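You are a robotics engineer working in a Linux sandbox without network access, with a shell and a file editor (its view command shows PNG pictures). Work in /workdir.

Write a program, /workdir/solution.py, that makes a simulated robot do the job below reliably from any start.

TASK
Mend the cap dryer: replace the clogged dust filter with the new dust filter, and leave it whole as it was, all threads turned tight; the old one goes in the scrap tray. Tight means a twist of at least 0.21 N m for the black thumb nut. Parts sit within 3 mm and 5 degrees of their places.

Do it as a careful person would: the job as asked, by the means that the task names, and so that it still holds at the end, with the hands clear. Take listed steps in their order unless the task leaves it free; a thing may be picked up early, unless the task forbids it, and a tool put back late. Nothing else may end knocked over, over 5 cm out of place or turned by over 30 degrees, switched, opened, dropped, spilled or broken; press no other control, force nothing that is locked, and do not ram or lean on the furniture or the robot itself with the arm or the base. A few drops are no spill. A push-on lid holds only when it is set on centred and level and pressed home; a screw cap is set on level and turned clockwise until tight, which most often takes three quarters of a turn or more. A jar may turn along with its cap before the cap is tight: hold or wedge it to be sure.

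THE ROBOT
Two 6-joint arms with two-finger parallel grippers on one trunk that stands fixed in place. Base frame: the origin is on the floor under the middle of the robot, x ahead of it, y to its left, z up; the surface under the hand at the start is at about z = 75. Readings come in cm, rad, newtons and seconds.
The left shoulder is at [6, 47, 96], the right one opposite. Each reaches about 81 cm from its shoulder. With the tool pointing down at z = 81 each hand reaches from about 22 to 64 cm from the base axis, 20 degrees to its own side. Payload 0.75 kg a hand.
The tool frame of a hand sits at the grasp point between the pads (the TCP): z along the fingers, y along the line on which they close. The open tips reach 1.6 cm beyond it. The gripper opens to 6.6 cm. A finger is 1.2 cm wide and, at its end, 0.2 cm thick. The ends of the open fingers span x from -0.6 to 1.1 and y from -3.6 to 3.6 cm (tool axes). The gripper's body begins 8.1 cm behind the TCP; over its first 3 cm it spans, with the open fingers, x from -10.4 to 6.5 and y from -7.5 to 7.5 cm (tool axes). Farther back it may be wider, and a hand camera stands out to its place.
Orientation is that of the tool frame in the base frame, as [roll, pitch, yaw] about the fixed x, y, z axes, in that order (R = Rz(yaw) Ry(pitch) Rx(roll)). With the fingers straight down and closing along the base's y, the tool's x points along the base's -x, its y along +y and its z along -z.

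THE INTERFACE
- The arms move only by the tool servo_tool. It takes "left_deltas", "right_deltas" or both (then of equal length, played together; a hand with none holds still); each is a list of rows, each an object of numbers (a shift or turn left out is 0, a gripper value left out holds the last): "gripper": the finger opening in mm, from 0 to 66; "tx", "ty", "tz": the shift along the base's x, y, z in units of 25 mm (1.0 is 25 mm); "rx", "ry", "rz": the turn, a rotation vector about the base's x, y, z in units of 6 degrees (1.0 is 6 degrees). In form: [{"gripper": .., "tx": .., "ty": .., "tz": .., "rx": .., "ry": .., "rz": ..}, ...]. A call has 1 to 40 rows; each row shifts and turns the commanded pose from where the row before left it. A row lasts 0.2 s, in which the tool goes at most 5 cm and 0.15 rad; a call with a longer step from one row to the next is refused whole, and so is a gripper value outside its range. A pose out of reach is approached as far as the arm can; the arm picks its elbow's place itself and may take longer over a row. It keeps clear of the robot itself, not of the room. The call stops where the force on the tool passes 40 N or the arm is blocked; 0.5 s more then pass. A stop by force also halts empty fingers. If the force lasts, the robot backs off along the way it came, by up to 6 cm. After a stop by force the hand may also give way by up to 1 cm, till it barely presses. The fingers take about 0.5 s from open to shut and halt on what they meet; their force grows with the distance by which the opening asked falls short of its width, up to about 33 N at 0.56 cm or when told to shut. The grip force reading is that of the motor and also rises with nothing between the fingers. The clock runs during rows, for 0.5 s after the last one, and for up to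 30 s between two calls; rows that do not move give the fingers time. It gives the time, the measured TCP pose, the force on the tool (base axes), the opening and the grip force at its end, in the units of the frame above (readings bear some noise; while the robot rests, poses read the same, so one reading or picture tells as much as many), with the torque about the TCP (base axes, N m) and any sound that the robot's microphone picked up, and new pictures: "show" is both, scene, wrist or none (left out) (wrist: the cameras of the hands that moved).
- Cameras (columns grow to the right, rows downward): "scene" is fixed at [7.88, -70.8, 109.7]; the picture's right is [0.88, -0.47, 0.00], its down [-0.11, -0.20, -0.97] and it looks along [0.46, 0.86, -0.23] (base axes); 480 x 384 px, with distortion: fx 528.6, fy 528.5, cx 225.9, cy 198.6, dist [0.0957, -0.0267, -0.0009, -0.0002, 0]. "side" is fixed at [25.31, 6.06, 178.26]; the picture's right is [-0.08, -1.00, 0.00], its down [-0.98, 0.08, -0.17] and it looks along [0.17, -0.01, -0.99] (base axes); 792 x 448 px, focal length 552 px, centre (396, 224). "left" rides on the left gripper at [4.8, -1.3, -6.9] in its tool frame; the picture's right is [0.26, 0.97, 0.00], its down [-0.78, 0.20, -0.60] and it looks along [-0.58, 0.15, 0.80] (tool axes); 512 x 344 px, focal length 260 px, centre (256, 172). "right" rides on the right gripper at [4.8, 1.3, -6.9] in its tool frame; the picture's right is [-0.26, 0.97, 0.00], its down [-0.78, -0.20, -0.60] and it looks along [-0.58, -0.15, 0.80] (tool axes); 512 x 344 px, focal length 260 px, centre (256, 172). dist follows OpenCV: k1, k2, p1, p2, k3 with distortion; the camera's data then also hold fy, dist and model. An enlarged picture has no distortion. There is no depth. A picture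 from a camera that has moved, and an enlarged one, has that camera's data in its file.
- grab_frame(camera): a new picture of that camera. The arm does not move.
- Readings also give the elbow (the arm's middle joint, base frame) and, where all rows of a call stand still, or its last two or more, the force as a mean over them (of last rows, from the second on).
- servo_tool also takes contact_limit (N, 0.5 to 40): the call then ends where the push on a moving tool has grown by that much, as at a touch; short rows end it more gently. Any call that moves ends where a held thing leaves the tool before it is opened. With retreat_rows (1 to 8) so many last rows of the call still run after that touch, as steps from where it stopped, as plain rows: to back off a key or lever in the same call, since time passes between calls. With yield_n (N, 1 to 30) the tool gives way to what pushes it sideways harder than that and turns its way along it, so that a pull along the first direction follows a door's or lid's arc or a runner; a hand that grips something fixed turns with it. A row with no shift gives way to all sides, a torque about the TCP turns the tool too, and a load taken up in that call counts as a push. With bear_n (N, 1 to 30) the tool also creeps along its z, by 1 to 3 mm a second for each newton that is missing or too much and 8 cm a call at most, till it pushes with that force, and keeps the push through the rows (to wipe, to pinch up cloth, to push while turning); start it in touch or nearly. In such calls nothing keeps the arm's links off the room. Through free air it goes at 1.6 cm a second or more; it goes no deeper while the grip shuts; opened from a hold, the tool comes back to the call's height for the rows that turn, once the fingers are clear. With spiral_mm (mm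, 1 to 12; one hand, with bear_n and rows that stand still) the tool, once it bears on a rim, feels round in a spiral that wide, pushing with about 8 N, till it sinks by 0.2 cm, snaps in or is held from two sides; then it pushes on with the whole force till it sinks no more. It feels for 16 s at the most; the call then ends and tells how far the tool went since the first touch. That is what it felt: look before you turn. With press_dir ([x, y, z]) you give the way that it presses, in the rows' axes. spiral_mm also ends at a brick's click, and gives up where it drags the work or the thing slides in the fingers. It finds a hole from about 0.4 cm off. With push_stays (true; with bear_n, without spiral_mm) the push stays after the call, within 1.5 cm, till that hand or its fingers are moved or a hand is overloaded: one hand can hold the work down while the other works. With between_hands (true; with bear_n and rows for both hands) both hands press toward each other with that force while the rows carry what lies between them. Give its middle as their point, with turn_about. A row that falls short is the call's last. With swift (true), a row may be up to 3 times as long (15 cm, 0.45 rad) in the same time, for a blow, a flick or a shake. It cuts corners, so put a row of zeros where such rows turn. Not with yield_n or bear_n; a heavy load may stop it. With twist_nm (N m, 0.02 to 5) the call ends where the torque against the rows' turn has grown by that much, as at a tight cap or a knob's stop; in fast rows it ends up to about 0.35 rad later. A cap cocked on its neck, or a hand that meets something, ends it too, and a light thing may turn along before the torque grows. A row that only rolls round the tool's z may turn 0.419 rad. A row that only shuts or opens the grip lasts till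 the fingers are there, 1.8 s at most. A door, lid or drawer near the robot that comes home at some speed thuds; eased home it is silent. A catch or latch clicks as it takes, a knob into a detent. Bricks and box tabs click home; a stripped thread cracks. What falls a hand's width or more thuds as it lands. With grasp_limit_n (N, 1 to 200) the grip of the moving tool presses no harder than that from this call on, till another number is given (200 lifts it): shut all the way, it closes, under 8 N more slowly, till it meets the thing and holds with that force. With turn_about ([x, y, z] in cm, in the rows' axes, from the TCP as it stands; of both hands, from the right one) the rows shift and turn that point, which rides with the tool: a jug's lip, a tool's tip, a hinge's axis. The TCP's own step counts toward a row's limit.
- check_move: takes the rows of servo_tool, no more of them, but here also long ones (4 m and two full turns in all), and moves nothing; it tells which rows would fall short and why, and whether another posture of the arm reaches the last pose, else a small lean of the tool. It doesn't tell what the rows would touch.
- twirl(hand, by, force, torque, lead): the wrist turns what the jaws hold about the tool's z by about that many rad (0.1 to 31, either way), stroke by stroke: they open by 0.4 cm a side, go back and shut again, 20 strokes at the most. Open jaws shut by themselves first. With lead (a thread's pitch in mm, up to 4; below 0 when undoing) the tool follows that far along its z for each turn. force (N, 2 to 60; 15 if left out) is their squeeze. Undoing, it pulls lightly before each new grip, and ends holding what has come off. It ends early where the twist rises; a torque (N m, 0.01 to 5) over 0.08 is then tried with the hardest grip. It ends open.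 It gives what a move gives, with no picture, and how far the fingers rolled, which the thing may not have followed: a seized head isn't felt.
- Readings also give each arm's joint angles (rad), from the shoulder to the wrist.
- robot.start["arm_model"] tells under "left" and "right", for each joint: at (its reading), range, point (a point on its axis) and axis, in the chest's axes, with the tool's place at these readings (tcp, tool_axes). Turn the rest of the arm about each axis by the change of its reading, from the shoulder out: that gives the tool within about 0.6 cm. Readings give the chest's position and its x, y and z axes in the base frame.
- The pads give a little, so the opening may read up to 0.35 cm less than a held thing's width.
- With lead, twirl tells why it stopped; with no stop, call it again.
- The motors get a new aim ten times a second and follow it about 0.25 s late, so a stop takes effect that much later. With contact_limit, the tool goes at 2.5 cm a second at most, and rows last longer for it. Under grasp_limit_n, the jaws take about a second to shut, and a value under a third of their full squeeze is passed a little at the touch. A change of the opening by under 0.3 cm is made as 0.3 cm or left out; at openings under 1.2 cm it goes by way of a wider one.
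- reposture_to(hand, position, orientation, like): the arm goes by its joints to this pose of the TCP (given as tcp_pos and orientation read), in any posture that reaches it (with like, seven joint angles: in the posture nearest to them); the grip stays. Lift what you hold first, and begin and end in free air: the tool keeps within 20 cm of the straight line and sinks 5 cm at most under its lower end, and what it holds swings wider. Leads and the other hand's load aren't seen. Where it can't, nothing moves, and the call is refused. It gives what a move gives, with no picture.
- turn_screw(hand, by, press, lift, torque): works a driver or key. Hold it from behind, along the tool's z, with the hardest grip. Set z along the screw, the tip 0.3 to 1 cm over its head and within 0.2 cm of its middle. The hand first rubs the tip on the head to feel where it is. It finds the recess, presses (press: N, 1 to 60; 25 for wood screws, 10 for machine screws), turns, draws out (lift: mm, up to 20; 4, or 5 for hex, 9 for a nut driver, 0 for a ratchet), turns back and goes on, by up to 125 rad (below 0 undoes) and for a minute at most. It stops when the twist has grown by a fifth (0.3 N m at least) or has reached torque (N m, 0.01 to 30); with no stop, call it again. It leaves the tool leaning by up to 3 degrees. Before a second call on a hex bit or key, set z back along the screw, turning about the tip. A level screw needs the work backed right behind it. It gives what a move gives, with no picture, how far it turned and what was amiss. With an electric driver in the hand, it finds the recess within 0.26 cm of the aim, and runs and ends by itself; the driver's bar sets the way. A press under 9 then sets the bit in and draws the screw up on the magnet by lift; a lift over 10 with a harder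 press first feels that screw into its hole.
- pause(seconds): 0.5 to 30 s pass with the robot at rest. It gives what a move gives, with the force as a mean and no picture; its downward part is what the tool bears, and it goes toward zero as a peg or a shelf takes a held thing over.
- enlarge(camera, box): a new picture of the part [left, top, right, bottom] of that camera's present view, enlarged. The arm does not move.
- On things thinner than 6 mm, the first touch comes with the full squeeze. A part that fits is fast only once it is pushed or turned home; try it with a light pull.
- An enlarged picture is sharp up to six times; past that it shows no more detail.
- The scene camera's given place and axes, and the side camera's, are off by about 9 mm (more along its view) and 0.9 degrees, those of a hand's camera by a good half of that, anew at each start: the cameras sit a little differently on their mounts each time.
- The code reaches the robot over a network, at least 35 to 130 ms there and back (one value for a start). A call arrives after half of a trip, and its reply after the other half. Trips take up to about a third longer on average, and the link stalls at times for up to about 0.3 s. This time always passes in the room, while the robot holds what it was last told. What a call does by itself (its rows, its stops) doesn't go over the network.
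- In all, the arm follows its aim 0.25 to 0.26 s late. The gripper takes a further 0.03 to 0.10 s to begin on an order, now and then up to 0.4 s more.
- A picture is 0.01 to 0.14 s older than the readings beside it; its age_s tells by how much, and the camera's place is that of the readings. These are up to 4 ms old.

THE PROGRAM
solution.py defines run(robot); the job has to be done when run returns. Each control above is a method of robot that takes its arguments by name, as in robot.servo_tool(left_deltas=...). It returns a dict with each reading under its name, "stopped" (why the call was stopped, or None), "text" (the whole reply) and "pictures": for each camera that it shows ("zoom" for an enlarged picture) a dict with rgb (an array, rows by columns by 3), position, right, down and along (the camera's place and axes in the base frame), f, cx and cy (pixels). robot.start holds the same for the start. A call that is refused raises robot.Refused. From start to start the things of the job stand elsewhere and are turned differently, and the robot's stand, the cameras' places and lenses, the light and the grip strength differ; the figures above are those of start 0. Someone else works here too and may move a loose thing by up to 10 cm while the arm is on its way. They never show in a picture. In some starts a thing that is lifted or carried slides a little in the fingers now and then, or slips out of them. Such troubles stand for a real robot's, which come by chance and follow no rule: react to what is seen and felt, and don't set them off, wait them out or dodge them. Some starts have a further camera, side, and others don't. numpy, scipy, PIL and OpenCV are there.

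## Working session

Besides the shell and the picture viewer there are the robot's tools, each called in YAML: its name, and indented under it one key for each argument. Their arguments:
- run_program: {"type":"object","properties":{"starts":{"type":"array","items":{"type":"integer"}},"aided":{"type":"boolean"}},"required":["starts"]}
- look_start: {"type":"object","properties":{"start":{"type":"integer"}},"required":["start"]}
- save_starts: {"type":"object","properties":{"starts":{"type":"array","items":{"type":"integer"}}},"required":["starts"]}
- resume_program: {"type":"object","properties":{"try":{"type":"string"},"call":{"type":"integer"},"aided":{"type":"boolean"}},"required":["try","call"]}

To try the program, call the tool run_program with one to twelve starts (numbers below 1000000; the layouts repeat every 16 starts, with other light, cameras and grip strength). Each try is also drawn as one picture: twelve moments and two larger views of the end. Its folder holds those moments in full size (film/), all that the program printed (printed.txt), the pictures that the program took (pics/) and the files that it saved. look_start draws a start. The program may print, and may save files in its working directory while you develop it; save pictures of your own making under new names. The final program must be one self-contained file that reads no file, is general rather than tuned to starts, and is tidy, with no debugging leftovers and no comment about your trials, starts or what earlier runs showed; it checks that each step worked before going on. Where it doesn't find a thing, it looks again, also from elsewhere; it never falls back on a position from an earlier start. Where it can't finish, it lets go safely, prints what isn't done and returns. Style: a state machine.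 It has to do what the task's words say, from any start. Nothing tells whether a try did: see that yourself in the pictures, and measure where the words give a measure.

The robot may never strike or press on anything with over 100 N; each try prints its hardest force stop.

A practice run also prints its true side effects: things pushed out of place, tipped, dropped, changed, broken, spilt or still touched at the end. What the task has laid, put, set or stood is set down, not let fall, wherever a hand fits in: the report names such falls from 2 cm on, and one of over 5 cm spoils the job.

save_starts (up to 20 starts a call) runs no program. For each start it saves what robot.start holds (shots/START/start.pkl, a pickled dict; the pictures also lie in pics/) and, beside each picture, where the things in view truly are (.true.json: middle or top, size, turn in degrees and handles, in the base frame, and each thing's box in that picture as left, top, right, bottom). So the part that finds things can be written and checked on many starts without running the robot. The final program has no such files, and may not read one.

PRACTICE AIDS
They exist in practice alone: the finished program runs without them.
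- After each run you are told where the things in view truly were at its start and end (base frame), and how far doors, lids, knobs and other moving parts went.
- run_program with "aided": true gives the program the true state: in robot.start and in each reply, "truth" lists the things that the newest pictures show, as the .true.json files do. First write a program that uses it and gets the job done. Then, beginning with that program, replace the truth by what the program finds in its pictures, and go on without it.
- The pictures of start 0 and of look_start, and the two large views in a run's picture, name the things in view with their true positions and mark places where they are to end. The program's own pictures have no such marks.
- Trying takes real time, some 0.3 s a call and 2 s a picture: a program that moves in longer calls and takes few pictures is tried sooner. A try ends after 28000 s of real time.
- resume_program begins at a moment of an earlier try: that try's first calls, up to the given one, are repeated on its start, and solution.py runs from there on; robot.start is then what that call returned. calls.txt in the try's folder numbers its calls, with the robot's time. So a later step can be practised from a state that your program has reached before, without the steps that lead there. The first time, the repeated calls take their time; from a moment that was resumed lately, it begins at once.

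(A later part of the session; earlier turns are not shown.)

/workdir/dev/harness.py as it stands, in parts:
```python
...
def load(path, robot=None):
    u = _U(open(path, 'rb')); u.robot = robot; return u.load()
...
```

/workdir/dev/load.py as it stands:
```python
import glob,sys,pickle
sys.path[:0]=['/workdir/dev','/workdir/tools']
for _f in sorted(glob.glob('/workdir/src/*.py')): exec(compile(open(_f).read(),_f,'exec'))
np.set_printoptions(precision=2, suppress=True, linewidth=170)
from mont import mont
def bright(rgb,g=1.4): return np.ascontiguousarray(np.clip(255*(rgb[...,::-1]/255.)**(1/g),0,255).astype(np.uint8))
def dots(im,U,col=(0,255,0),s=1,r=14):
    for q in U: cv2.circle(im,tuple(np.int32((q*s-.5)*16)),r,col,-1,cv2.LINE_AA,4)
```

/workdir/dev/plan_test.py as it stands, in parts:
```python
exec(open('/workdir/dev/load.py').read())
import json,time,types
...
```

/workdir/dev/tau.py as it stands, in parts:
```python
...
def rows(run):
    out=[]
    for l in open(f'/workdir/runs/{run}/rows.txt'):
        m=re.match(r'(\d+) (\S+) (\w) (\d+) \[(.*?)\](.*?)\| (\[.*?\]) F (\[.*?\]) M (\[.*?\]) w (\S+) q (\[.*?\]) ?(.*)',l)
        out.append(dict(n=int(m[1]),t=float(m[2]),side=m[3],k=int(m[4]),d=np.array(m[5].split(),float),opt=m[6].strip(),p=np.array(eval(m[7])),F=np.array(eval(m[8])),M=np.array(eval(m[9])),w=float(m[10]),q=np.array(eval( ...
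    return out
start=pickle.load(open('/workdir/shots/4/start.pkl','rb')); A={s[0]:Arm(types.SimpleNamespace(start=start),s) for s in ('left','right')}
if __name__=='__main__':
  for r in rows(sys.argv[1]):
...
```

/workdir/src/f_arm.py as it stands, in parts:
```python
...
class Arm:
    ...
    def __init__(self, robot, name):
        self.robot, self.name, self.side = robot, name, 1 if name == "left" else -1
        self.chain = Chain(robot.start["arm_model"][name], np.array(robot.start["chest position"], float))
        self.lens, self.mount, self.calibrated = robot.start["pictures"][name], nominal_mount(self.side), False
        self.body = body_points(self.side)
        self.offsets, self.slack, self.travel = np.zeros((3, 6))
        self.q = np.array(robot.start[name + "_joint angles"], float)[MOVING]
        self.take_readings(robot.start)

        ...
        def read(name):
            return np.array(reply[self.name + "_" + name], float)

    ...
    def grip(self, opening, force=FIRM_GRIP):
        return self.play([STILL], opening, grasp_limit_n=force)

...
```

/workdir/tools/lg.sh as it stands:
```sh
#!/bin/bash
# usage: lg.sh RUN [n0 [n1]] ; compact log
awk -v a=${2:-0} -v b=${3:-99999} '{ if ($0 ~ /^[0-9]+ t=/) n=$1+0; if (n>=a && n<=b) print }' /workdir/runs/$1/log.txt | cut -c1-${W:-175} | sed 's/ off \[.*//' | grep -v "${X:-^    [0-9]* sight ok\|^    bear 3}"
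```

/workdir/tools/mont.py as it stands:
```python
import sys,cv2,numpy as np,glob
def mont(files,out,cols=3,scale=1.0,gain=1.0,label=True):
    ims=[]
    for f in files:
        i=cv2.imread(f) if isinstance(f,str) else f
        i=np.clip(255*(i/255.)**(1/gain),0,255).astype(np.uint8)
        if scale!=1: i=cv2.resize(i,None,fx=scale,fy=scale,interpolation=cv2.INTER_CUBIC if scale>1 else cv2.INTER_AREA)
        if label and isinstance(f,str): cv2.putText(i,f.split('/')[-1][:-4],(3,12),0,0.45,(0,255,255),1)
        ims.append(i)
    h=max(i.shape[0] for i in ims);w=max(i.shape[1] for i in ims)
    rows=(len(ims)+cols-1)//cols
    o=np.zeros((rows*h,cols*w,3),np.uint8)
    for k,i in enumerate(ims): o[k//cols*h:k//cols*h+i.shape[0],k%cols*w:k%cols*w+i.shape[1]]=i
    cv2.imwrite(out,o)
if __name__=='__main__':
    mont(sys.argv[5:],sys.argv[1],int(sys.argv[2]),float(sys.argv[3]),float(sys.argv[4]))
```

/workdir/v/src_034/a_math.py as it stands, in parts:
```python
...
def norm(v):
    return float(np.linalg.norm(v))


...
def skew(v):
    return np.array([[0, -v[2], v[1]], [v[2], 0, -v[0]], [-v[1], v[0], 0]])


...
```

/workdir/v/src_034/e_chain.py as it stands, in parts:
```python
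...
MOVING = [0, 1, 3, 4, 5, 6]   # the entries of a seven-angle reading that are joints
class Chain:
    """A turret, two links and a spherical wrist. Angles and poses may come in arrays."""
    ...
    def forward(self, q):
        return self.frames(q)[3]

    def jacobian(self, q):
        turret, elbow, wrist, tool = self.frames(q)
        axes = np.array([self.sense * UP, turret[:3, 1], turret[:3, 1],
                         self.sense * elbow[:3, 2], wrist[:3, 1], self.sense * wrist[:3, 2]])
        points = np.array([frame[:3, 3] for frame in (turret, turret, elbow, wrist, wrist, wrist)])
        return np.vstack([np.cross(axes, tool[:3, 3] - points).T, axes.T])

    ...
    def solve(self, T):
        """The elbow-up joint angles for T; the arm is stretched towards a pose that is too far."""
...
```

```bash
cd /workdir; W=200 tools/lg.sh 035_start16 362 | grep -v "sight ok\|inspect_hold 0.[6-9]\|find_loose 0.[6-9]\| PLAN \| APPROACH\| GRASP\| LIFT\| CARRY\| RELEASE" | cut -c1-190
```

```text
369 t=869 real=682 SET_DOWN filter guard 
    pressed [ 0.09 -0.04 -0.52] [ 0.1 -0.   0. ] part in dryer [ 22.22 -14.39  -0.12] F [-5.6  3.2  7.5] 4.4s
379 t=881 real=695 CHOOSE filter guard [([44.4, 31.3, 76.6], 70.0, 0), ([43.3, 4.7, 81.5], -61.0, 0)]
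379 t=881 real=695 CHOOSE charcoal filter [([43.4, 4.7, 84.8], -61.0, 0), ([43.3, 4.7, 81.5], -61.0, 0)]
401 t=918 real=724 SET_DOWN charcoal filter 
    pressed [ 0.16 -0.32 -0.56] [-0.6 -0.3  0.1] part in dryer [-2.07 12.76 -0.12] F [-4.5 10.6  5.9] 4.5s
411 t=931 real=736 CHOOSE charcoal filter [([33.3, -3.6, 76.8], -77.0, 0), ([43.3, 4.6, 81.5], -61.0, 0)]
411 t=931 real=736 CHOOSE clogged dust filter [([43.3, 4.7, 82.5], -60.0, 0), ([43.3, 4.6, 81.5], -61.0, 0)]
431 t=973 real=763 SET_DOWN clogged dust filter 
    pressed [ 0.23  0.14 -0.39] [ 0.2 -0.5  0.2] part in dryer [-27.27   1.86   0.36] F [-5.9 -2.7  6.7] 5.3s
    444 find_loose 1.00/180 [-0.23 -0.17  0.  ] [ 0.2  0.3 -0. ] at [ 55.49 -19.76  76.17] tilt 0.1 0.7s
444 t=989 real=779 CHOOSE clogged dust filter [([55.2, -20.2, 77.4], -105.0, 0), ([43.3, 4.6, 81.5], -61.0, 0)]
444 t=989 real=779 CHOOSE new dust filter [([35.0, 32.8, 77.0], 13.0, 0), ([43.3, 4.6, 81.5], -61.0, 0)]
468 t=1032 real=807 SEAT new dust filter 
    pressed [ 0.18 -0.15 -0.37] [-1.4 -1.1  0.4] part in dryer [-0.48 -0.08 11.4 ] F [ 9.3 -7.5  6.5] 4.5s
    bear 4.0 4 t: 1058.3
    pressed [-0.21  0.37 -5.54] [-0.3 -0.7  0. ] part in dryer [-0.08 -0.12  5.86] F [ 0.9 -0.7  5.3] 10.8s
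483 t=1058 real=835 RECOVER new dust filter !!!!!! the new dust filter doesn't find its seat
487 t=1066 real=844 SEAT new dust filter 
    pressed [ 0.09  0.01 -6.33] [-0.5 -0.6  0.1] part in dryer [-0.06 -0.09  5.44] F [ 1.6 -1.6  6.9] 13.6s
    507 <genexpr> 0.86/148 [ 0.05 -0.06 -0.05] [-0.4  0.4 -0. ] at [43.51  4.8  81.26] tilt 0.5 0.5s
507 t=1093 real=870 CHOOSE new dust filter [([43.4, 4.6, 82.5], 130.0, 0), ([43.3, 4.7, 81.5], -61.0, 0)]
507 t=1093 real=870 CHOOSE charcoal filter [([33.3, -3.6, 76.8], -77.0, 0), ([43.3, 4.7, 81.5], -61.0, 0)]
532 t=1135 real=898 SEAT charcoal filter 
    pressed [ 0.03 -0.01 -3.87] [-0.  -0.3  0.1] part in dryer [-0.06 -0.01  7.89] F [ 2.4 -3.3  7.6] 6.8s
    547 <genexpr> 0.83/151 [-0.    0.04 -0.11] [ 0.4 -0.4 -0. ] at [43.42  4.89 83.69] tilt 0.6 0.5s
547 t=1154 real=916 CHOOSE charcoal filter [([43.3, 4.7, 84.8], -63.0, 0), ([43.3, 4.7, 81.5], -61.0, 0)]
547 t=1154 real=916 CHOOSE filter guard [([44.4, 31.3, 76.6], 70.0, 0), ([43.3, 4.7, 81.5], -61.0, 0)]
570 t=1192 real=940 SEAT filter guard 
    pressed [ 0.25 -0.29 -0.55] [-0.5 -0.4 -0. ] part in dryer [-0.39 -0.08 11.3 ] F [-0.2 -0.3  7.4] 4.5s
    ! call 583 stopped in row 8 (left hand): it sank and bears again, or is held from two sides; the commanded pose is now the measured one []
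    bear 4.0 4 t: 1213.6
    pressed [-0.3   0.31 -1.48] [-0.2 -0.4  0.3] part in dryer [0.01 0.02 9.82] F [-1.   0.1  1.4] 7.2s
    588 <genexpr> 0.70/133 [-0.05 -0.01 -0.16] [0.6 0.4 0. ] at [43.35  4.85 85.64] tilt 0.7 0.6s
588 t=1218 real=967 CHOOSE filter guard [([43.3, 4.7, 86.6], -64.0, 0), ([43.3, 4.7, 81.5], -61.0, 0)]
588 t=1218 real=967 CHOOSE air hood [([32.8, 19.0, 82.5], 44.0, 0), ([43.3, 4.7, 81.5], -61.0, 0)]
609 t=1255 real=993 SEAT air hood 
    pressed [ 0.31 -0.25 -0.46] [-0.7 -1.1 -0.3] part in dryer [-0.63 -0.23  7.1 ] F [ 6.3 -8.1  5.7] 4.5s
    bear 4.0 4 t: 1289.7
    pressed [ 0.3   0.81 -0.4 ] [-1.2 -0.1 -1.4] part in dryer [-0.31 -0.78  6.71] F [-4.3  4.9 11.2] 16.5s
624 t=1290 real=1033 RECOVER air hood !!!!!! the air hood doesn't find its seat
629 t=1298 real=1041 SEAT air hood 
    pressed [-0.02 -0.03 -2.13] [-0.8 -0.8 -0.2] part in dryer [-0.37  0.04  5.4 ] F [  8.  -10.9   7. ] 6.8s
    651 <genexpr> 0.80/126 [-0.02 -0.12 -0.19] [ 0.2 -0.2 -0.3] at [43.39  4.75 81.11] tilt 0.3 0.5s
651 t=1326 real=1066 CHOOSE air hood [([43.3, 4.5, 88.0], -60.0, 0), ([43.3, 4.6, 81.5], -61.0, 0)]
651 t=1326 real=1066 CHOOSE second thumb nut [([31.2, 4.1, 76.5], 151.0, 0), ([40.5, -12.4, 76.5], -28.0, 0), ([43.3, 4.6, 81.5], -61.0, 0)]
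673 t=1362 real=1091 SEAT second thumb nut 
    bear 4.0 4 t: 1391.0
    pressed [ 0.38 -0.29 -1.19] [ 0.1  0.5 -3.1] part in dryer [ 7.78 -0.13  6.22] F [-7.4  3.7  8.7] 18.2s
    688 <genexpr> 0.75/51 [ 0.08 -0.07 -0.19] [ 0.4 -0.4  0. ] at [39.97 11.45 82.23] tilt 0.5 0.4s
688 t=1396 real=1136 CHOOSE second thumb nut [([39.8, 11.3, 83.1], 93.0, 0), ([40.9, -12.8, 76.5], -28.0, 0), ([43.9, 4.2, 81.5], -61.0, 0)]
688 t=1396 real=1136 SCREW second thumb nut 
    strokes left lean 14
    wind [0.8] out 5.70 rise 0.62 nut-axis [0.08 0.02 0.1 ] [0.08 0.02 0.1 ] true [39.8, 11.3, 83.0] -87.0 True
    wind [0.8] out 5.20 rise 0.58 nut-axis [0.06 0.04 0.11] [-0.06 -0.    0.12] true [39.7, 11.3, 83.0] 94.0 True
    wind [0.8] out 4.70 rise 0.56 nut-axis [0.01 0.06 0.1 ] [0.01 0.06 0.1 ] true [39.7, 11.3, 82.9] -86.0 True
    wind [0.8] out 4.20 rise 0.52 nut-axis [0.11 0.05 0.12] [0.01 0.1  0.1 ] true [39.7, 11.3, 82.9] 95.0 True
    wind [0.8] out 3.70 rise 0.46 nut-axis [0.05 0.11 0.03] [0.05 0.11 0.03] true [39.7, 11.4, 82.8] -87.0 True
    wind [0.8] out 3.20 rise 0.42 nut-axis [0.14 0.15 0.02] [0.14 0.15 0.02] true [39.6, 11.4, 82.8] 96.0 True
    wind [0.8] out 2.70 rise 0.40 nut-axis [ 0.07  0.15 -0.12] [ 0.07  0.15 -0.12] true [39.6, 11.4, 82.7] -85.0 True
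    wind [0.8] out 2.20 rise 0.30 nut-axis [ 0.01  0.18 -0.28] [ 0.01  0.17 -0.07] true [39.6, 11.4, 82.7] 96.0 True
    wind [0.8] out 1.70 rise 0.27 nut-axis [ 0.05  0.11 -0.11] [ 0.05  0.11 -0.11] true [39.6, 11.4, 82.6] -85.0 True
    wind [0.8] out 1.20 rise 0.24 nut-axis [ 0.01  0.01 -0.15] [0.08 0.16 0.08] true [39.7, 11.4, 82.6] 96.0 True
    wind [0.8] out 0.70 rise 0.18 nut-axis [ 0.    0.3  -0.19] [ 0.1   0.11 -0.04] true [39.6, 11.5, 82.5] -87.0 True
    wind [0.8] out 0.20 rise 0.14 nut-axis [0.14 0.16 0.02] [0.14 0.16 0.02] true [39.6, 11.5, 82.5] 95.0 True
    wind [0.8] out -0.30 rise 0.08 nut-axis [0.19 0.04 0.03] [-0.03  0.03  0.  ] true [39.5, 11.5, 82.5] 59.0 True
751 t=1636 real=1316 TIGHTEN second thumb nut 
    wrench () 0.3448402723800602
771 t=1657 real=1336 CHOOSE second thumb nut [([39.6, 11.8, 82.5], 48.0, 0), ([40.9, -12.8, 76.5], -28.0, 0), ([43.6, 4.6, 81.5], -61.0, 0)]
771 t=1657 real=1336 CHOOSE first thumb nut [([39.6, 11.8, 82.5], 48.0, 0), ([40.9, -12.8, 76.5], -28.0, 0), ([43.6, 4.6, 81.5], -61.0, 0)]
    775 find_loose 1.00/57 [ 0.23 -0.37  0.02] [-0.3  0.  -0. ] at [ 41.3  -12.78  75.82] tilt 0.3 0.3s
    778 find_loose 1.00/68 [-0.03  0.01  0.03] [-0.5  0.6  0. ] at [ 41.27 -12.76  75.83] tilt 0.8 0.4s
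    782 find_loose 1.00/79 [-0.01 -0.    0.02] [-0.7  0.5 -0. ] at [ 41.26 -12.77  75.82] tilt 0.8 0.3s
789 t=1686 real=1356 SEAT first thumb nut 
    bear 4.0 4 t: 1717.5
    pressed [-0.19  0.1  -0.63] [ 0.3 -0.4 -1.2] part in dryer [-8.11  0.09  6.89] F [ 6.7  4.2 10. ] 18.3s
    808 <genexpr> 0.86/42 [0.05 0.1  0.31] [-0.2  0.1  0. ] at [47.58 -2.42 82.74] tilt 0.2 0.3s
808 t=1722 real=1398 CHOOSE first thumb nut [([39.7, 11.8, 82.5], 47.0, 0), ([47.3, -2.7, 83.1], -63.0, 0), ([43.5, 4.6, 81.5], -62.0, 0)]
808 t=1722 real=1398 SCREW first thumb nut 
    strokes right lean 11
    wind [0.8] out 5.70 rise 0.62 nut-axis [-0.02  0.14  0.06] [ 0.03 -0.08  0.08] true [47.1, -2.9, 83.0] 130.0 True
    wind [0.8] out 5.20 rise 0.58 nut-axis [-0.12 -0.08  0.2 ] [ 0.03 -0.05  0.05] true [46.8, -3.2, 83.0] -52.0 True
    wind [0.8] out 4.70 rise 0.52 nut-axis [-0.27 -0.21  0.07] [ 0.12 -0.05  0.07] true [46.7, -3.3, 82.9] 128.0 True
    wind [0.8] out 4.20 rise 0.48 nut-axis [-0.16 -0.13 -0.3 ] [-0.21 -0.25 -0.19] true [46.7, -3.4, 82.9] -53.0 True
    wind [0.8] out 3.70 rise 0.42 nut-axis [-0.41 -0.2  -0.03] [-0.03 -0.34 -0.03] true [46.6, -3.5, 82.8] 128.0 True
    wind [0.8] out 3.20 rise 0.38 nut-axis [-0.13 -0.26  0.05] [-0.13 -0.26  0.05] true [46.6, -3.6, 82.8] -53.0 True
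    wind [0.8] out 2.70 rise 0.34 nut-axis [-0.21 -0.31 -0.16] [-0.02 -0.19 -0.16] true [46.7, -3.6, 82.7] 126.0 True
    wind [0.8] out 2.20 rise 0.28 nut-axis [-0.24 -0.17 -0.57] [-0.13 -0.18 -0.03] true [46.7, -3.6, 82.7] -52.0 True
    wind [0.8] out 1.70 rise 0.22 nut-axis [-0.17 -0.12 -0.03] [-0.13 -0.18 -0.02] true [46.7, -3.7, 82.6] 127.0 True
    wind [0.8] out 1.20 rise 0.16 nut-axis [-0.12 -0.1   0.07] [-0.16 -0.16  0.06] true [46.8, -3.7, 82.6] -53.0 True
    wind [0.8] out 0.70 rise 0.10 nut-axis [-0.05 -0.12  0.2 ] [-0.1  -0.25  0.12] true [46.9, -3.6, 82.5] 135.0 True
    wind [0.8] out 0.20 rise 0.07 nut-axis [-0.02 -0.09  0.11] [-0.22 -0.42 -0.22] true [47.3, -3.6, 82.5] -52.0 True
    wind [0.8] out -0.30 rise 0.00 nut-axis [-0.09 -0.21 -0.1 ] [ 0.06  0.   -0.08] true [47.2, -3.7, 82.5] -81.0 True
884 t=1957 real=1588 TIGHTEN first thumb nut 
    wrench () 0.3133797748656184
905 t=1980 real=1612 CHOOSE first thumb nut [([40.1, 11.0, 82.5], 45.0, 0), ([47.2, -3.7, 82.5], -87.0, 0), ([43.6, 3.6, 81.5], -64.0, 0)]
905 t=1980 real=1612 CHOOSE dome cage [([55.5, 22.1, 79.7], -31.0, 0), ([43.6, 3.6, 81.5], -64.0, 0)]
926 t=2017 real=1641 SEAT dome cage 
    pressed [ 0.07 -0.18 -2.16] [-0.2 -0.6  0.3] part in dryer [-0.25 -0.08 13.32] F [-3.   5.3  1.6] 4.5s
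    950 <genexpr> 0.70/274 [-0.1   0.07 -0.08] [-0.4  0.2 -3.3] at [43.83  3.91 89.16] tilt 0.4 1.1s
950 t=2048 real=1678 CHOOSE dome cage [([43.6, 3.7, 93.1], -68.0, 0), ([43.6, 3.7, 81.5], -64.0, 0)]
950 t=2048 real=1678 FINISH  
The new dust filter is in, the dryer is whole with both nuts tight, and the old filter is in the tray.
```

```bash
cd /workdir; awk '$1>=135 && $1<=153' runs/035_start16/rows.txt | sed 's/grasp_limit_n/gl/' | cut -c1-250; sed -n '140,152p' runs/035_start16/calls.txt | cut -c1-200;  rm -f v/m.png; python3 tools/mont.py v/m.png 2 1 1.0 runs/035_start16/o0137.jpg runs/035_start16/o0143.jpg runs/035_start16/o0149.jpg runs/035_start16/o0154.jpg
```

```text
135 350.5 r 33 [ 0.09 -0.06 -0.05 -0.02  0.06 -0.04] 38.0 {'gl': 8.0} | [48.23, -3.99, 84.56] F [7.8, 6.9, 0.1] M [-0.12, 0.26, -0.01] w 3.85 q [0.768, 0.838, 0.0, 0.997, 0.093, 1.054, 3.058] 
136 351.4 r 1 [0. 0. 0. 0. 0. 0.]   | [48.23, -4.0, 84.55] F [7.0, 6.1, -0.7] M [-0.08, 0.27, 0.03] w 3.85 q [0.768, 0.838, 0.0, 0.998, 0.093, 1.054, 3.058] 
138 354.1 r 1 [-0.25  0.17  0.8   0.55 -0.72 -0.53]   | [48.02, -4.11, 84.45] F [14.9, 12.9, -2.6] M [-0.17, 0.16, 0.05] w 3.85 q [0.77, 0.827, 0.0, 1.021, 0.093, 1.038, 3.058] 
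139 355.0 r 1 [-0.19  0.08 -0.83 -0.6   0.47 -0.4 ]   | [47.99, -4.09, 84.49] F [13.5, 13.2, -2.8] M [-0.17, 0.2, 0.04] w 3.85 q [0.77, 0.826, 0.0, 1.023, 0.093, 1.037, 3.058] 
140 355.8 r 1 [-0.14  0.08 -0.46 -0.42  0.26 -0.46]   | [47.92, -4.12, 84.4] F [11.7, 11.7, -1.5] M [-0.25, 0.16, 0.06] w 3.85 q [0.77, 0.826, 0.0, 1.028, 0.094, 1.035, 3.058] 
141 367.1 r 33 [ 0.14  0.01  0.69  0.54 -0.45 -0.05] 38.0 {'gl': 8.0} | [48.15, -3.9, 85.38] F [10.9, 10.5, -1.1] M [-0.21, 0.12, 0.09] w 3.83 q [0.77, 0.813, 0.0, 1.019, 0.096, 1.038, 3.056] 
142 368.0 r 1 [0. 0. 0. 0. 0. 0.]   | [48.13, -3.92, 85.34] F [10.6, 10.5, -1.0] M [-0.26, 0.16, 0.08] w 3.83 q [0.77, 0.813, 0.0, 1.021, 0.096, 1.037, 3.056] 
144 371.0 r 2 [-0.44 -0.16 -1.05 -1.06  0.59 -0.97]   | [47.86, -4.03, 84.95] F [6.4, 6.8, -0.7] M [-0.12, 0.14, 0.0] w 3.83 q [0.77, 0.812, 0.0, 1.035, 0.101, 1.03, 3.054] 
145 372.1 r 2 [-0.01 -0.   -0.37 -0.72  0.01 -1.03]   | [47.9, -4.11, 84.94] F [2.3, 1.9, -0.4] M [0.19, -0.04, 0.03] w 3.83 q [0.77, 0.812, 0.0, 1.037, 0.096, 1.03, 3.063] 
146 372.9 r 2 [-0.09  0.04 -0.49 -0.52  0.14 -0.65]   | [47.9, -4.12, 84.94] F [2.8, 1.9, 0.7] M [0.16, -0.05, -0.01] w 3.83 q [0.77, 0.812, 0.0, 1.037, 0.094, 1.03, 3.063] 
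147 384.9 r 33 [ 0.14  0.01  0.69  0.54 -0.45 -0.05] 38.0 {'gl': 8.0} | [48.31, -4.42, 85.35] F [11.1, 9.5, 2.3] M [-0.08, 0.3, 0.09] w 3.76 q [0.761, 0.806, 0.0, 1.035, 0.098, 1.033, 3.053] 
148 385.9 r 1 [0. 0. 0. 0. 0. 0.]   | [48.3, -4.42, 85.36] F [10.9, 9.6, 1.5] M [-0.1, 0.28, 0.06] w 3.76 q [0.761, 0.805, 0.0, 1.035, 0.096, 1.033, 3.054] 
150 389.3 r 4 [-0.67  0.19 -1.33 -4.03 -4.56 21.42]   | [48.21, -4.09, 85.44] F [0.4, 0.0, 0.8] M [0.08, -0.26, -0.04] w 3.76 q [0.764, 0.805, 0.0, 1.035, 0.103, 1.023, 2.684] 
151 390.4 r 2 [-0.2   0.24  2.33 -0.25 -0.95  0.59]   | [47.17, -4.09, 85.43] F [-0.7, -0.7, -5.2] M [0.25, -0.11, -0.03] w 3.76 q [0.78, 0.806, 0.0, 1.023, 0.086, 1.077, 2.683] 
152 394.6 r 2 [ 0.29 -0.33  2.54  1.34  6.72  0.84] 41.0  | [47.68, -4.22, 89.6] F [-12.5, -11.0, -2.1] M [0.09, -0.25, -0.05] w 4.07 q [0.74, 0.819, 0.0, 0.862, 0.185, 1.269, 2.639] 
153 395.4 r 1 [0. 0. 0. 0. 0. 0.]   | [47.65, -4.2, 89.65] F [-13.2, -11.6, -1.7] M [0.09, -0.24, -0.05] w 4.07 q [0.74, 0.819, 0.0, 0.86, 0.187, 1.272, 2.639] 
140 355.8 s servo_tool
141 367.1 s servo_tool
142 368.0 s servo_tool
143 368.1 s grab_frame
144 371.0 s servo_tool
145 372.1 s servo_tool
146 372.9 s servo_tool
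147 384.9 s servo_tool
148 385.9 s servo_tool
149 386.0 s grab_frame
150 389.3 s servo_tool
151 390.4 s servo_tool
152 394.6 s servo_tool
```

View /workdir/v/m.png

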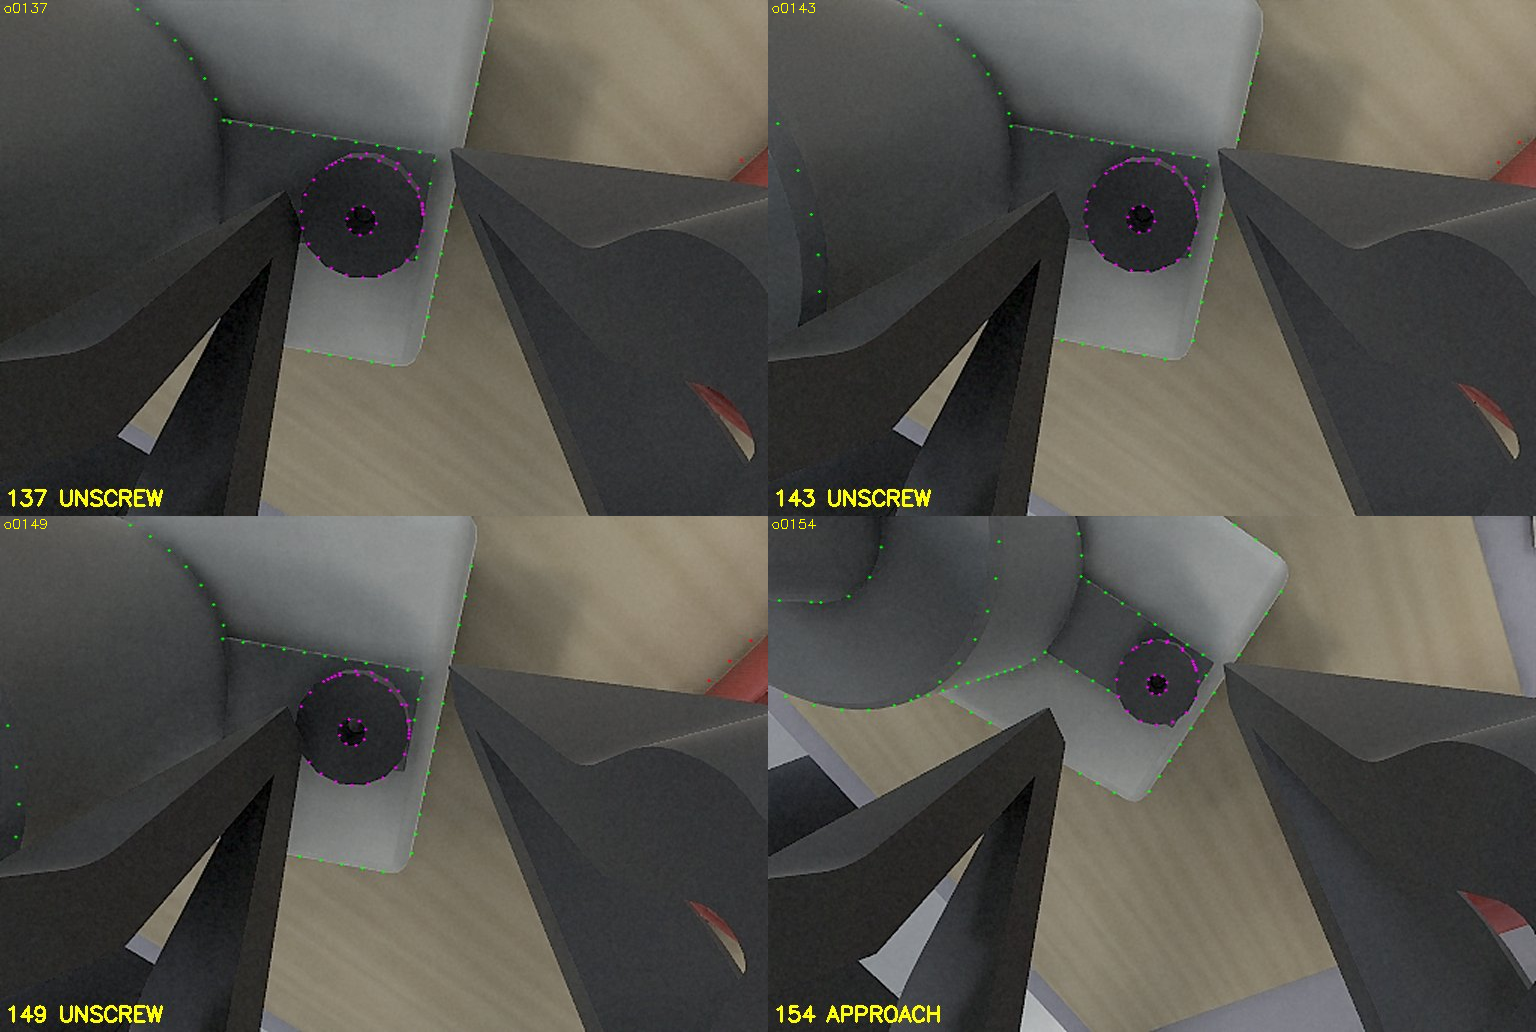

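```bash
cd /workdir; cat dev/tau.py | head -30; cat > dev/slack.py <<'E'
exec(open('/workdir/dev/load.py').read())
import re,types
def rows(run):
    out=[]
    for l in open(f'/workdir/runs/{run}/rows.txt'):
        m=re.findall(r'\[([^\]]*)\]',l.replace("'press_dir': [0, 0, -1]",''))
        w=l.split(); d=np.array(m[0].split(),float); p,F,M,q=(np.array(x.split(','),float) for x in m[1:5])
        out.append(dict(n=int(w[0]),t=float(w[1]),arm=w[2],k=int(w[3]),d=np.r_[d[:3],np.radians(d[3:])],p=p,W=np.r_[F,100*M],q=q[MOVING],odd=('bear' in l) or 'stopped' in l, strokes='grasp' in l and int(w[3])>5))
    return out
start=pickle.load(open('/workdir/shots/0/start.pkl','rb'))
chains={s[0]:Chain(start['arm_model'][s],np.array(start['chest position'],float)) for s in('left','right')}
def prep(run):
    R=rows(run)
    for r in R:
        r['J']=chains[r['arm']].jacobian(r['q']); r['tau']=-r['J'].T@r['W']/100
    return R
if __name__=='__main__':
  for run in sys.argv[1:]:
    R=prep(run)
    for arm in 'lr':
        X=[];Y=[]
        for a,b in zip(R,R[1:]):
            if a['arm']==b['arm']==arm and not b['odd'] and not a['odd'] and norm(b['d'][:3])<2 and norm(b['d'][3:])<0.05 and b['d'].any() and abs(b['q'][5])<2.95:
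                X.append(np.linalg.solve((a['J']+b['J'])/2,b['d'])-(b['q']-a['q'])); Y.append(b['tau']-a['tau'])
        if len(X)<10: continue
        X,Y=np.array(X),np.array(Y); K=(Y*Y).sum(0)/(X*Y).sum(0); K2=(X*Y).sum(0)/(X*X).sum(0)
        print(run,arm,len(X),'K',K.round(1),K2.round(1),'res mrad',1000*np.median(np.abs(X-Y/K),0)*1.48,'sig',1000*X.std(0))
        T=np.array([r['tau'] for r in R if r['arm']==arm and not r['odd']]); print('   tau 5/50/95',*np.percentile(T,[5,50,95],axis=0))
E
python3 dev/slack.py 035_start16 035_start27 034_start3 034_start4
```

```text
exec(open('/workdir/dev/off.py').read())
import re,types
def rows(run):
    out=[]
    for l in open(f'/workdir/runs/{run}/rows.txt'):
        m=re.match(r'(\d+) (\S+) (\w) (\d+) \[(.*?)\](.*?)\| (\[.*?\]) F (\[.*?\]) M (\[.*?\]) w (\S+) q (\[.*?\]) ?(.*)',l)
        out.append(dict(n=int(m[1]),t=float(m[2]),side=m[3],k=int(m[4]),d=np.array(m[5].split(),float),opt=m[6].strip(),p=np.array(eval(m[7])),F=np.array(eval(m[8])),M=np.array(eval(m[9])),w=float(m[10]),q=np.array(eval(m[11]))[MOVING],stop=m[12]))
    return out
start=pickle.load(open('/workdir/shots/4/start.pkl','rb')); A={s[0]:Arm(types.SimpleNamespace(start=start),s) for s in ('left','right')}
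if __name__=='__main__':
  for r in rows(sys.argv[1]):
    if int(sys.argv[2])<=r['n']<=int(sys.argv[3]):
        J=A[r['side']].chain.jacobian(r['q']); J[:3]/=100
        tau=J.T@np.r_[r['F'],r['M']]
        print(r['n'],r['k'],r['d'][:3],r['opt'][:40],r['p'],'F',r['F'],'tau',tau,'lever',J[2,1:3],r['w'],r['stop'][:30])
035_start16 l 207 K [   1604.9     402.4     548.4 -101755.1   -1268.5      38.1] [ 42.8  44.6 237.5  -0.  -93.4   2.4] res mrad [1.56 6.73 4.72 3.59 4.14 4.87] sig [ 2.06 10.54  6.59  3.4   4.61  5.46]
   tau 5/50/95 [-0.78 -2.92 -4.22 -0.26 -3.14 -0.05] [ 0.02 -0.13  0.48 -0.02  0.3  -0.  ] [0.76 2.01 4.37 0.2  3.66 0.05]
035_start16 r 90 K [ 1478.6  4280.3   787.5   150.2 -1220.8    45.6] [  63.3    4.5  221.8   14.1 -132.5    1.6] res mrad [1.6  7.27 4.42 3.45 4.98 5.94] sig [ 2.02 11.63  7.13  3.58  5.61  5.59]
   tau 5/50/95 [-0.77 -2.94 -3.81 -0.24 -3.03 -0.06] [ 0.1   0.2   0.69 -0.01  0.48 -0.  ] [0.81 2.05 4.41 0.23 3.82 0.08]
035_start27 l 57 K [  650.5  -517.2   703.1   428.9 -1181.     24.3] [  73.1  -33.3  202.1    9.6 -169.3    1.6] res mrad [ 1.85 14.55  8.87  3.07  7.16  6.27] sig [ 2.87 14.77 10.33  2.84  6.6   5.09]
   tau 5/50/95 [-0.98 -2.61 -4.17 -0.16 -3.29 -0.04] [-0.17  0.08  1.15  0.01  1.11  0.  ] [0.61 1.77 4.83 0.22 4.28 0.04]
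034_start3 l 45 K [3802.   284.5  471.5  555.6 1800.6 -158.4] [ 31.4  89.3 135.2  15.9  39.3  -0.6] res mrad [1.02 9.68 4.   4.04 5.84 4.08] sig [1.86 9.38 8.6  3.44 6.   3.83]
   tau 5/50/95 [-1.5  -3.06 -4.14 -0.44 -3.56 -0.06] [ 0.01 -0.45 -0.96 -0.05 -0.01 -0.  ] [1.21 2.02 4.03 0.3  3.96 0.04]
034_start3 r 361 K [ 1125.   1503.8   858.5   206.1 -3919.     46.5] [ 25.1  16.5 206.9  11.1 -47.4   1.7] res mrad [ 1.9  10.46  5.57  2.93  5.21  4.91] sig [ 2.49 12.03  7.65  3.37  5.5   5.5 ]
   tau 5/50/95 [-0.58 -2.66 -3.81 -0.21 -2.66 -0.05] [-0.03  0.11  1.03 -0.01  0.42  0.  ] [0.52 2.08 4.88 0.22 4.33 0.07]
034_start4 l 378 K [  758.5   293.8   646.5   189.4 -2174.3   179.1] [ 41.1  44.6 249.9  12.7 -44.2   0.6] res mrad [1.59 9.   4.63 3.09 4.53 4.04] sig [ 2.23 11.22  5.88  3.37  4.78  5.04]
   tau 5/50/95 [-0.49 -2.45 -2.96 -0.19 -1.76 -0.06] [-0.01  0.07  0.97  0.    0.41  0.  ] [0.45 1.64 3.52 0.21 2.6  0.07]
```

```bash
cd /workdir; cat > dev/slack2.py <<'E'
exec(open('/workdir/dev/slack.py').read().split("if __name__")[0])
for run in sys.argv[1:]:
    R=prep(run)
    for r in R:
        ch=chains[r['arm']]; T=ch.forward(r['q']); J=r['J'].copy()
        Jw=J[:3,:3]+skew(ch.hand*T[:3,2])@J[3:,:3]
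        r['taus']={'tcp':-J[:3,:3].T@r['W'][:3]/100,'wrist':-Jw.T@r['W'][:3]/100}
        r['tw']=-J[3:,3:].T@r['W'][3:]/100
    for arm in 'lr':
      for kind in('tcp','wrist'):
        X=[];Y=[]
        for a,b in zip(R,R[1:]):
            if a['arm']==b['arm']==arm and not b['odd'] and not a['odd'] and norm(b['d'][:3])<2 and norm(b['d'][3:])<0.05 and b['d'].any() and abs(b['q'][5])<2.95:
                X.append(np.linalg.solve((a['J']+b['J'])/2,b['d'])-(b['q']-a['q'])); Y.append(np.r_[b['taus'][kind]-a['taus'][kind],b['tw']-a['tw']])
        if len(X)<100: continue
        X,Y=np.array(X),np.array(Y); K=(Y*Y).sum(0)/(X*Y).sum(0); K2=(X*Y).sum(0)/(X*X).sum(0)
        print(run,arm,kind,len(X),'K',K.round(1),K2.round(1),'res mrad',1000*np.median(np.abs(X-Y/K),0)*1.48,'sig',1000*X.std(0))
        T=np.array([np.r_[r['taus'][kind],r['tw']] for r in R if r['arm']==arm and not r['odd']]); print('   tau 5/50/95',*np.percentile(T,[5,50,95],axis=0))
E
python3 dev/slack2.py 035_start16 034_start3 034_start4
```

```text
035_start16 l tcp 207 K [1769.   496.7  597.9  406.4  212.2   38.1] [ 42.   45.3 249.8   1.5  16.1   2.4] res mrad [1.53 6.74 5.01 3.51 3.81 4.87] sig [ 2.06 10.54  6.59  3.4   4.61  5.46]
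   tau 5/50/95 [-0.8  -3.19 -4.45 -0.1  -0.29 -0.05] [ 0.02 -0.13  0.41 -0.01 -0.04 -0.  ] [0.76 2.26 4.65 0.08 0.29 0.05]
035_start16 l wrist 207 K [675.5 157.3 283.4 406.4 212.2  38.1] [ 39.6 133.7  95.3   1.5  16.1   2.4] res mrad [1.6  3.72 4.75 3.51 3.81 4.87] sig [ 2.06 10.54  6.59  3.4   4.61  5.46]
   tau 5/50/95 [-0.39 -3.25 -1.78 -0.1  -0.29 -0.05] [ 0.01 -0.41  0.08 -0.01 -0.04 -0.  ] [0.41 1.75 1.42 0.08 0.29 0.05]
034_start3 r tcp 361 K [1127.3 2204.7  940.8  108.9  351.2   46.5] [ 26.1  14.2 218.3   6.6   9.    1.7] res mrad [ 1.91 10.46  5.56  2.73  5.07  4.91] sig [ 2.49 12.03  7.65  3.37  5.5   5.5 ]
   tau 5/50/95 [-0.57 -2.87 -3.9  -0.1  -0.3  -0.05] [-0.02  0.22  1.16  0.02 -0.12  0.  ] [0.56 2.31 5.13 0.1  0.28 0.07]
034_start3 r wrist 361 K [950.7 144.2 434.6 108.9 351.2  46.5] [ 21.  123.3  51.2   6.6   9.    1.7] res mrad [1.95 3.72 6.11 2.73 5.07 4.91] sig [ 2.49 12.03  7.65  3.37  5.5   5.5 ]
   tau 5/50/95 [-0.44 -3.31 -1.62 -0.1  -0.3  -0.05] [-0.01 -0.61  0.17  0.02 -0.12  0.  ] [0.43 1.83 1.37 0.1  0.28 0.07]
034_start4 l tcp 378 K [864.3 408.6 724.7  95.7 248.7 179.1] [ 36.5  43.5 266.8  10.   16.5   0.6] res mrad [1.53 8.87 4.83 2.97 4.64 4.04] sig [ 2.23 11.22  5.88  3.37  4.78  5.04]
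   tau 5/50/95 [-0.49 -2.7  -3.14 -0.11 -0.29 -0.06] [-0.01  0.16  1.09  0.02 -0.11  0.  ] [0.46 1.9  3.78 0.12 0.29 0.07]
034_start4 l wrist 378 K [914.4 150.4 358.   95.7 248.7 179.1] [ 28.7 131.2 100.9  10.   16.5   0.6] res mrad [1.66 4.   5.09 2.97 4.64 4.04] sig [ 2.23 11.22  5.88  3.37  4.78  5.04]
   tau 5/50/95 [-0.39 -3.05 -1.59 -0.11 -0.29 -0.06] [-0.   -0.63  0.4   0.02 -0.11  0.  ] [0.42 1.69 1.29 0.12 0.29 0.07]
```

```bash
cd /workdir; cat tools/plot.py | head -20; cat > dev/slack3.py <<'E'
exec(open('/workdir/dev/slack.py').read().split("if __name__")[0])
def prep2(run):
    R=prep(run)
    for r in R:
        ch=chains[r['arm']]; T=ch.forward(r['q']); J=r['J']
        Jw=J[:3,:3]+skew(ch.hand*T[:3,2])@J[3:,:3]
        r['tau']=np.r_[-Jw.T@r['W'][:3]/100,-J[3:,3:].T@r['W'][3:]/100]; r['lever']=Jw[2]
    return R
def panel(x,y,c,title,xr,yr,w=400,h=300):
    im=np.full((h,w,3),255,np.uint8)
    px=lambda a,b:(int((a-xr[0])/(xr[1]-xr[0])*w),int(h-(b-yr[0])/(yr[1]-yr[0])*h))
    cv2.line(im,px(xr[0],0),px(xr[1],0),(180,)*3); cv2.line(im,px(0,yr[0]),px(0,yr[1]),(180,)*3)
    for a,b,k in zip(x,y,c): cv2.circle(im,px(a,b),2,k,-1)
    cv2.putText(im,'%s x%s y%s'%(title,xr,yr),(3,12),0,.4,(0,0,0)); cv2.rectangle(im,(0,0),(w-1,h-1),(0,0,0)); return im
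if __name__=='__main__':
  ims=[]
  for run,arm in (('035_start16','l'),('034_start3','r'),('034_start4','l')):
    R=prep2(run); P=[(a,b) for a,b in zip(R,R[1:]) if a['arm']==b['arm']==arm and not b['odd'] and not a['odd'] and not b['strokes'] and b['d'].any() and abs(b['q'][5])<2.95 and norm(b['d'][:3])<4 and norm(b['d'][3:])<0.1]
    dq=np.array([b['q']-a['q'] for a,b in P]); tau=np.array([b['tau'] for a,b in P]); lev=np.array([-b['lever'][1] for a,b in P]); dt=np.array([b['tau']-a['tau'] for a,b in P])
    X=np.array([np.linalg.solve((a['J']+b['J'])/2,b['d']) for a,b in P])-dq
    c=[(int(np.clip(255*(65-l)/25,0,255)),0,int(np.clip(255*(l-40)/25,0,255))) for l in lev]
    ims.append(np.hstack([panel(dq[:,1],tau[:,1],c,'sh tau vs dq',(-.04,.04),(-4,4)),panel(dq[:,2],tau[:,2],c,'el tau vs dq',(-.04,.04),(-2.5,2.5)),panel(X[:,1],dt[:,1],c,'sh dtau vs dslack',(-.04,.04),(-6,6)),panel(X[:,2],dt[:,2],c,'el dtau vs dslack',(-.03,.03),(-4,4))]))
  cv2.imwrite('/workdir/v/m.png',np.vstack(ims))
E
rm -f v/m.png; python3 dev/slack3.py
```

```text
import cv2,numpy as np
def scatter(x,y,title='',w=260,h=220):
    im=np.full((h,w,3),255,np.uint8); x=np.asarray(x,float);y=np.asarray(y,float)
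    x0,x1=np.percentile(x,[0,100]);y0,y1=np.percentile(y,[0,100])
    f=lambda a,b:(int(8+(a-x0)/(x1-x0+1e-9)*(w-16)),int(h-8-(b-y0)/(y1-y0+1e-9)*(h-44)))
    cv2.line(im,f(x0,0),f(x1,0),(200,200,200)); cv2.line(im,f(0,y0),f(0,y1),(200,200,200))
    for i,(a,b) in enumerate(zip(x,y)): cv2.circle(im,f(a,b),2,(int(255*i/len(x)),0,int(255-255*i/len(x))),-1)
    cv2.putText(im,title,(3,12),0,.42,(0,0,0)); cv2.putText(im,'x %.3g..%.3g y %.3g..%.3g'%(x0,x1,y0,y1),(3,27),0,.42,(0,0,0)); cv2.rectangle(im,(0,0),(w-1,h-1),(0,0,0))
    return im
```

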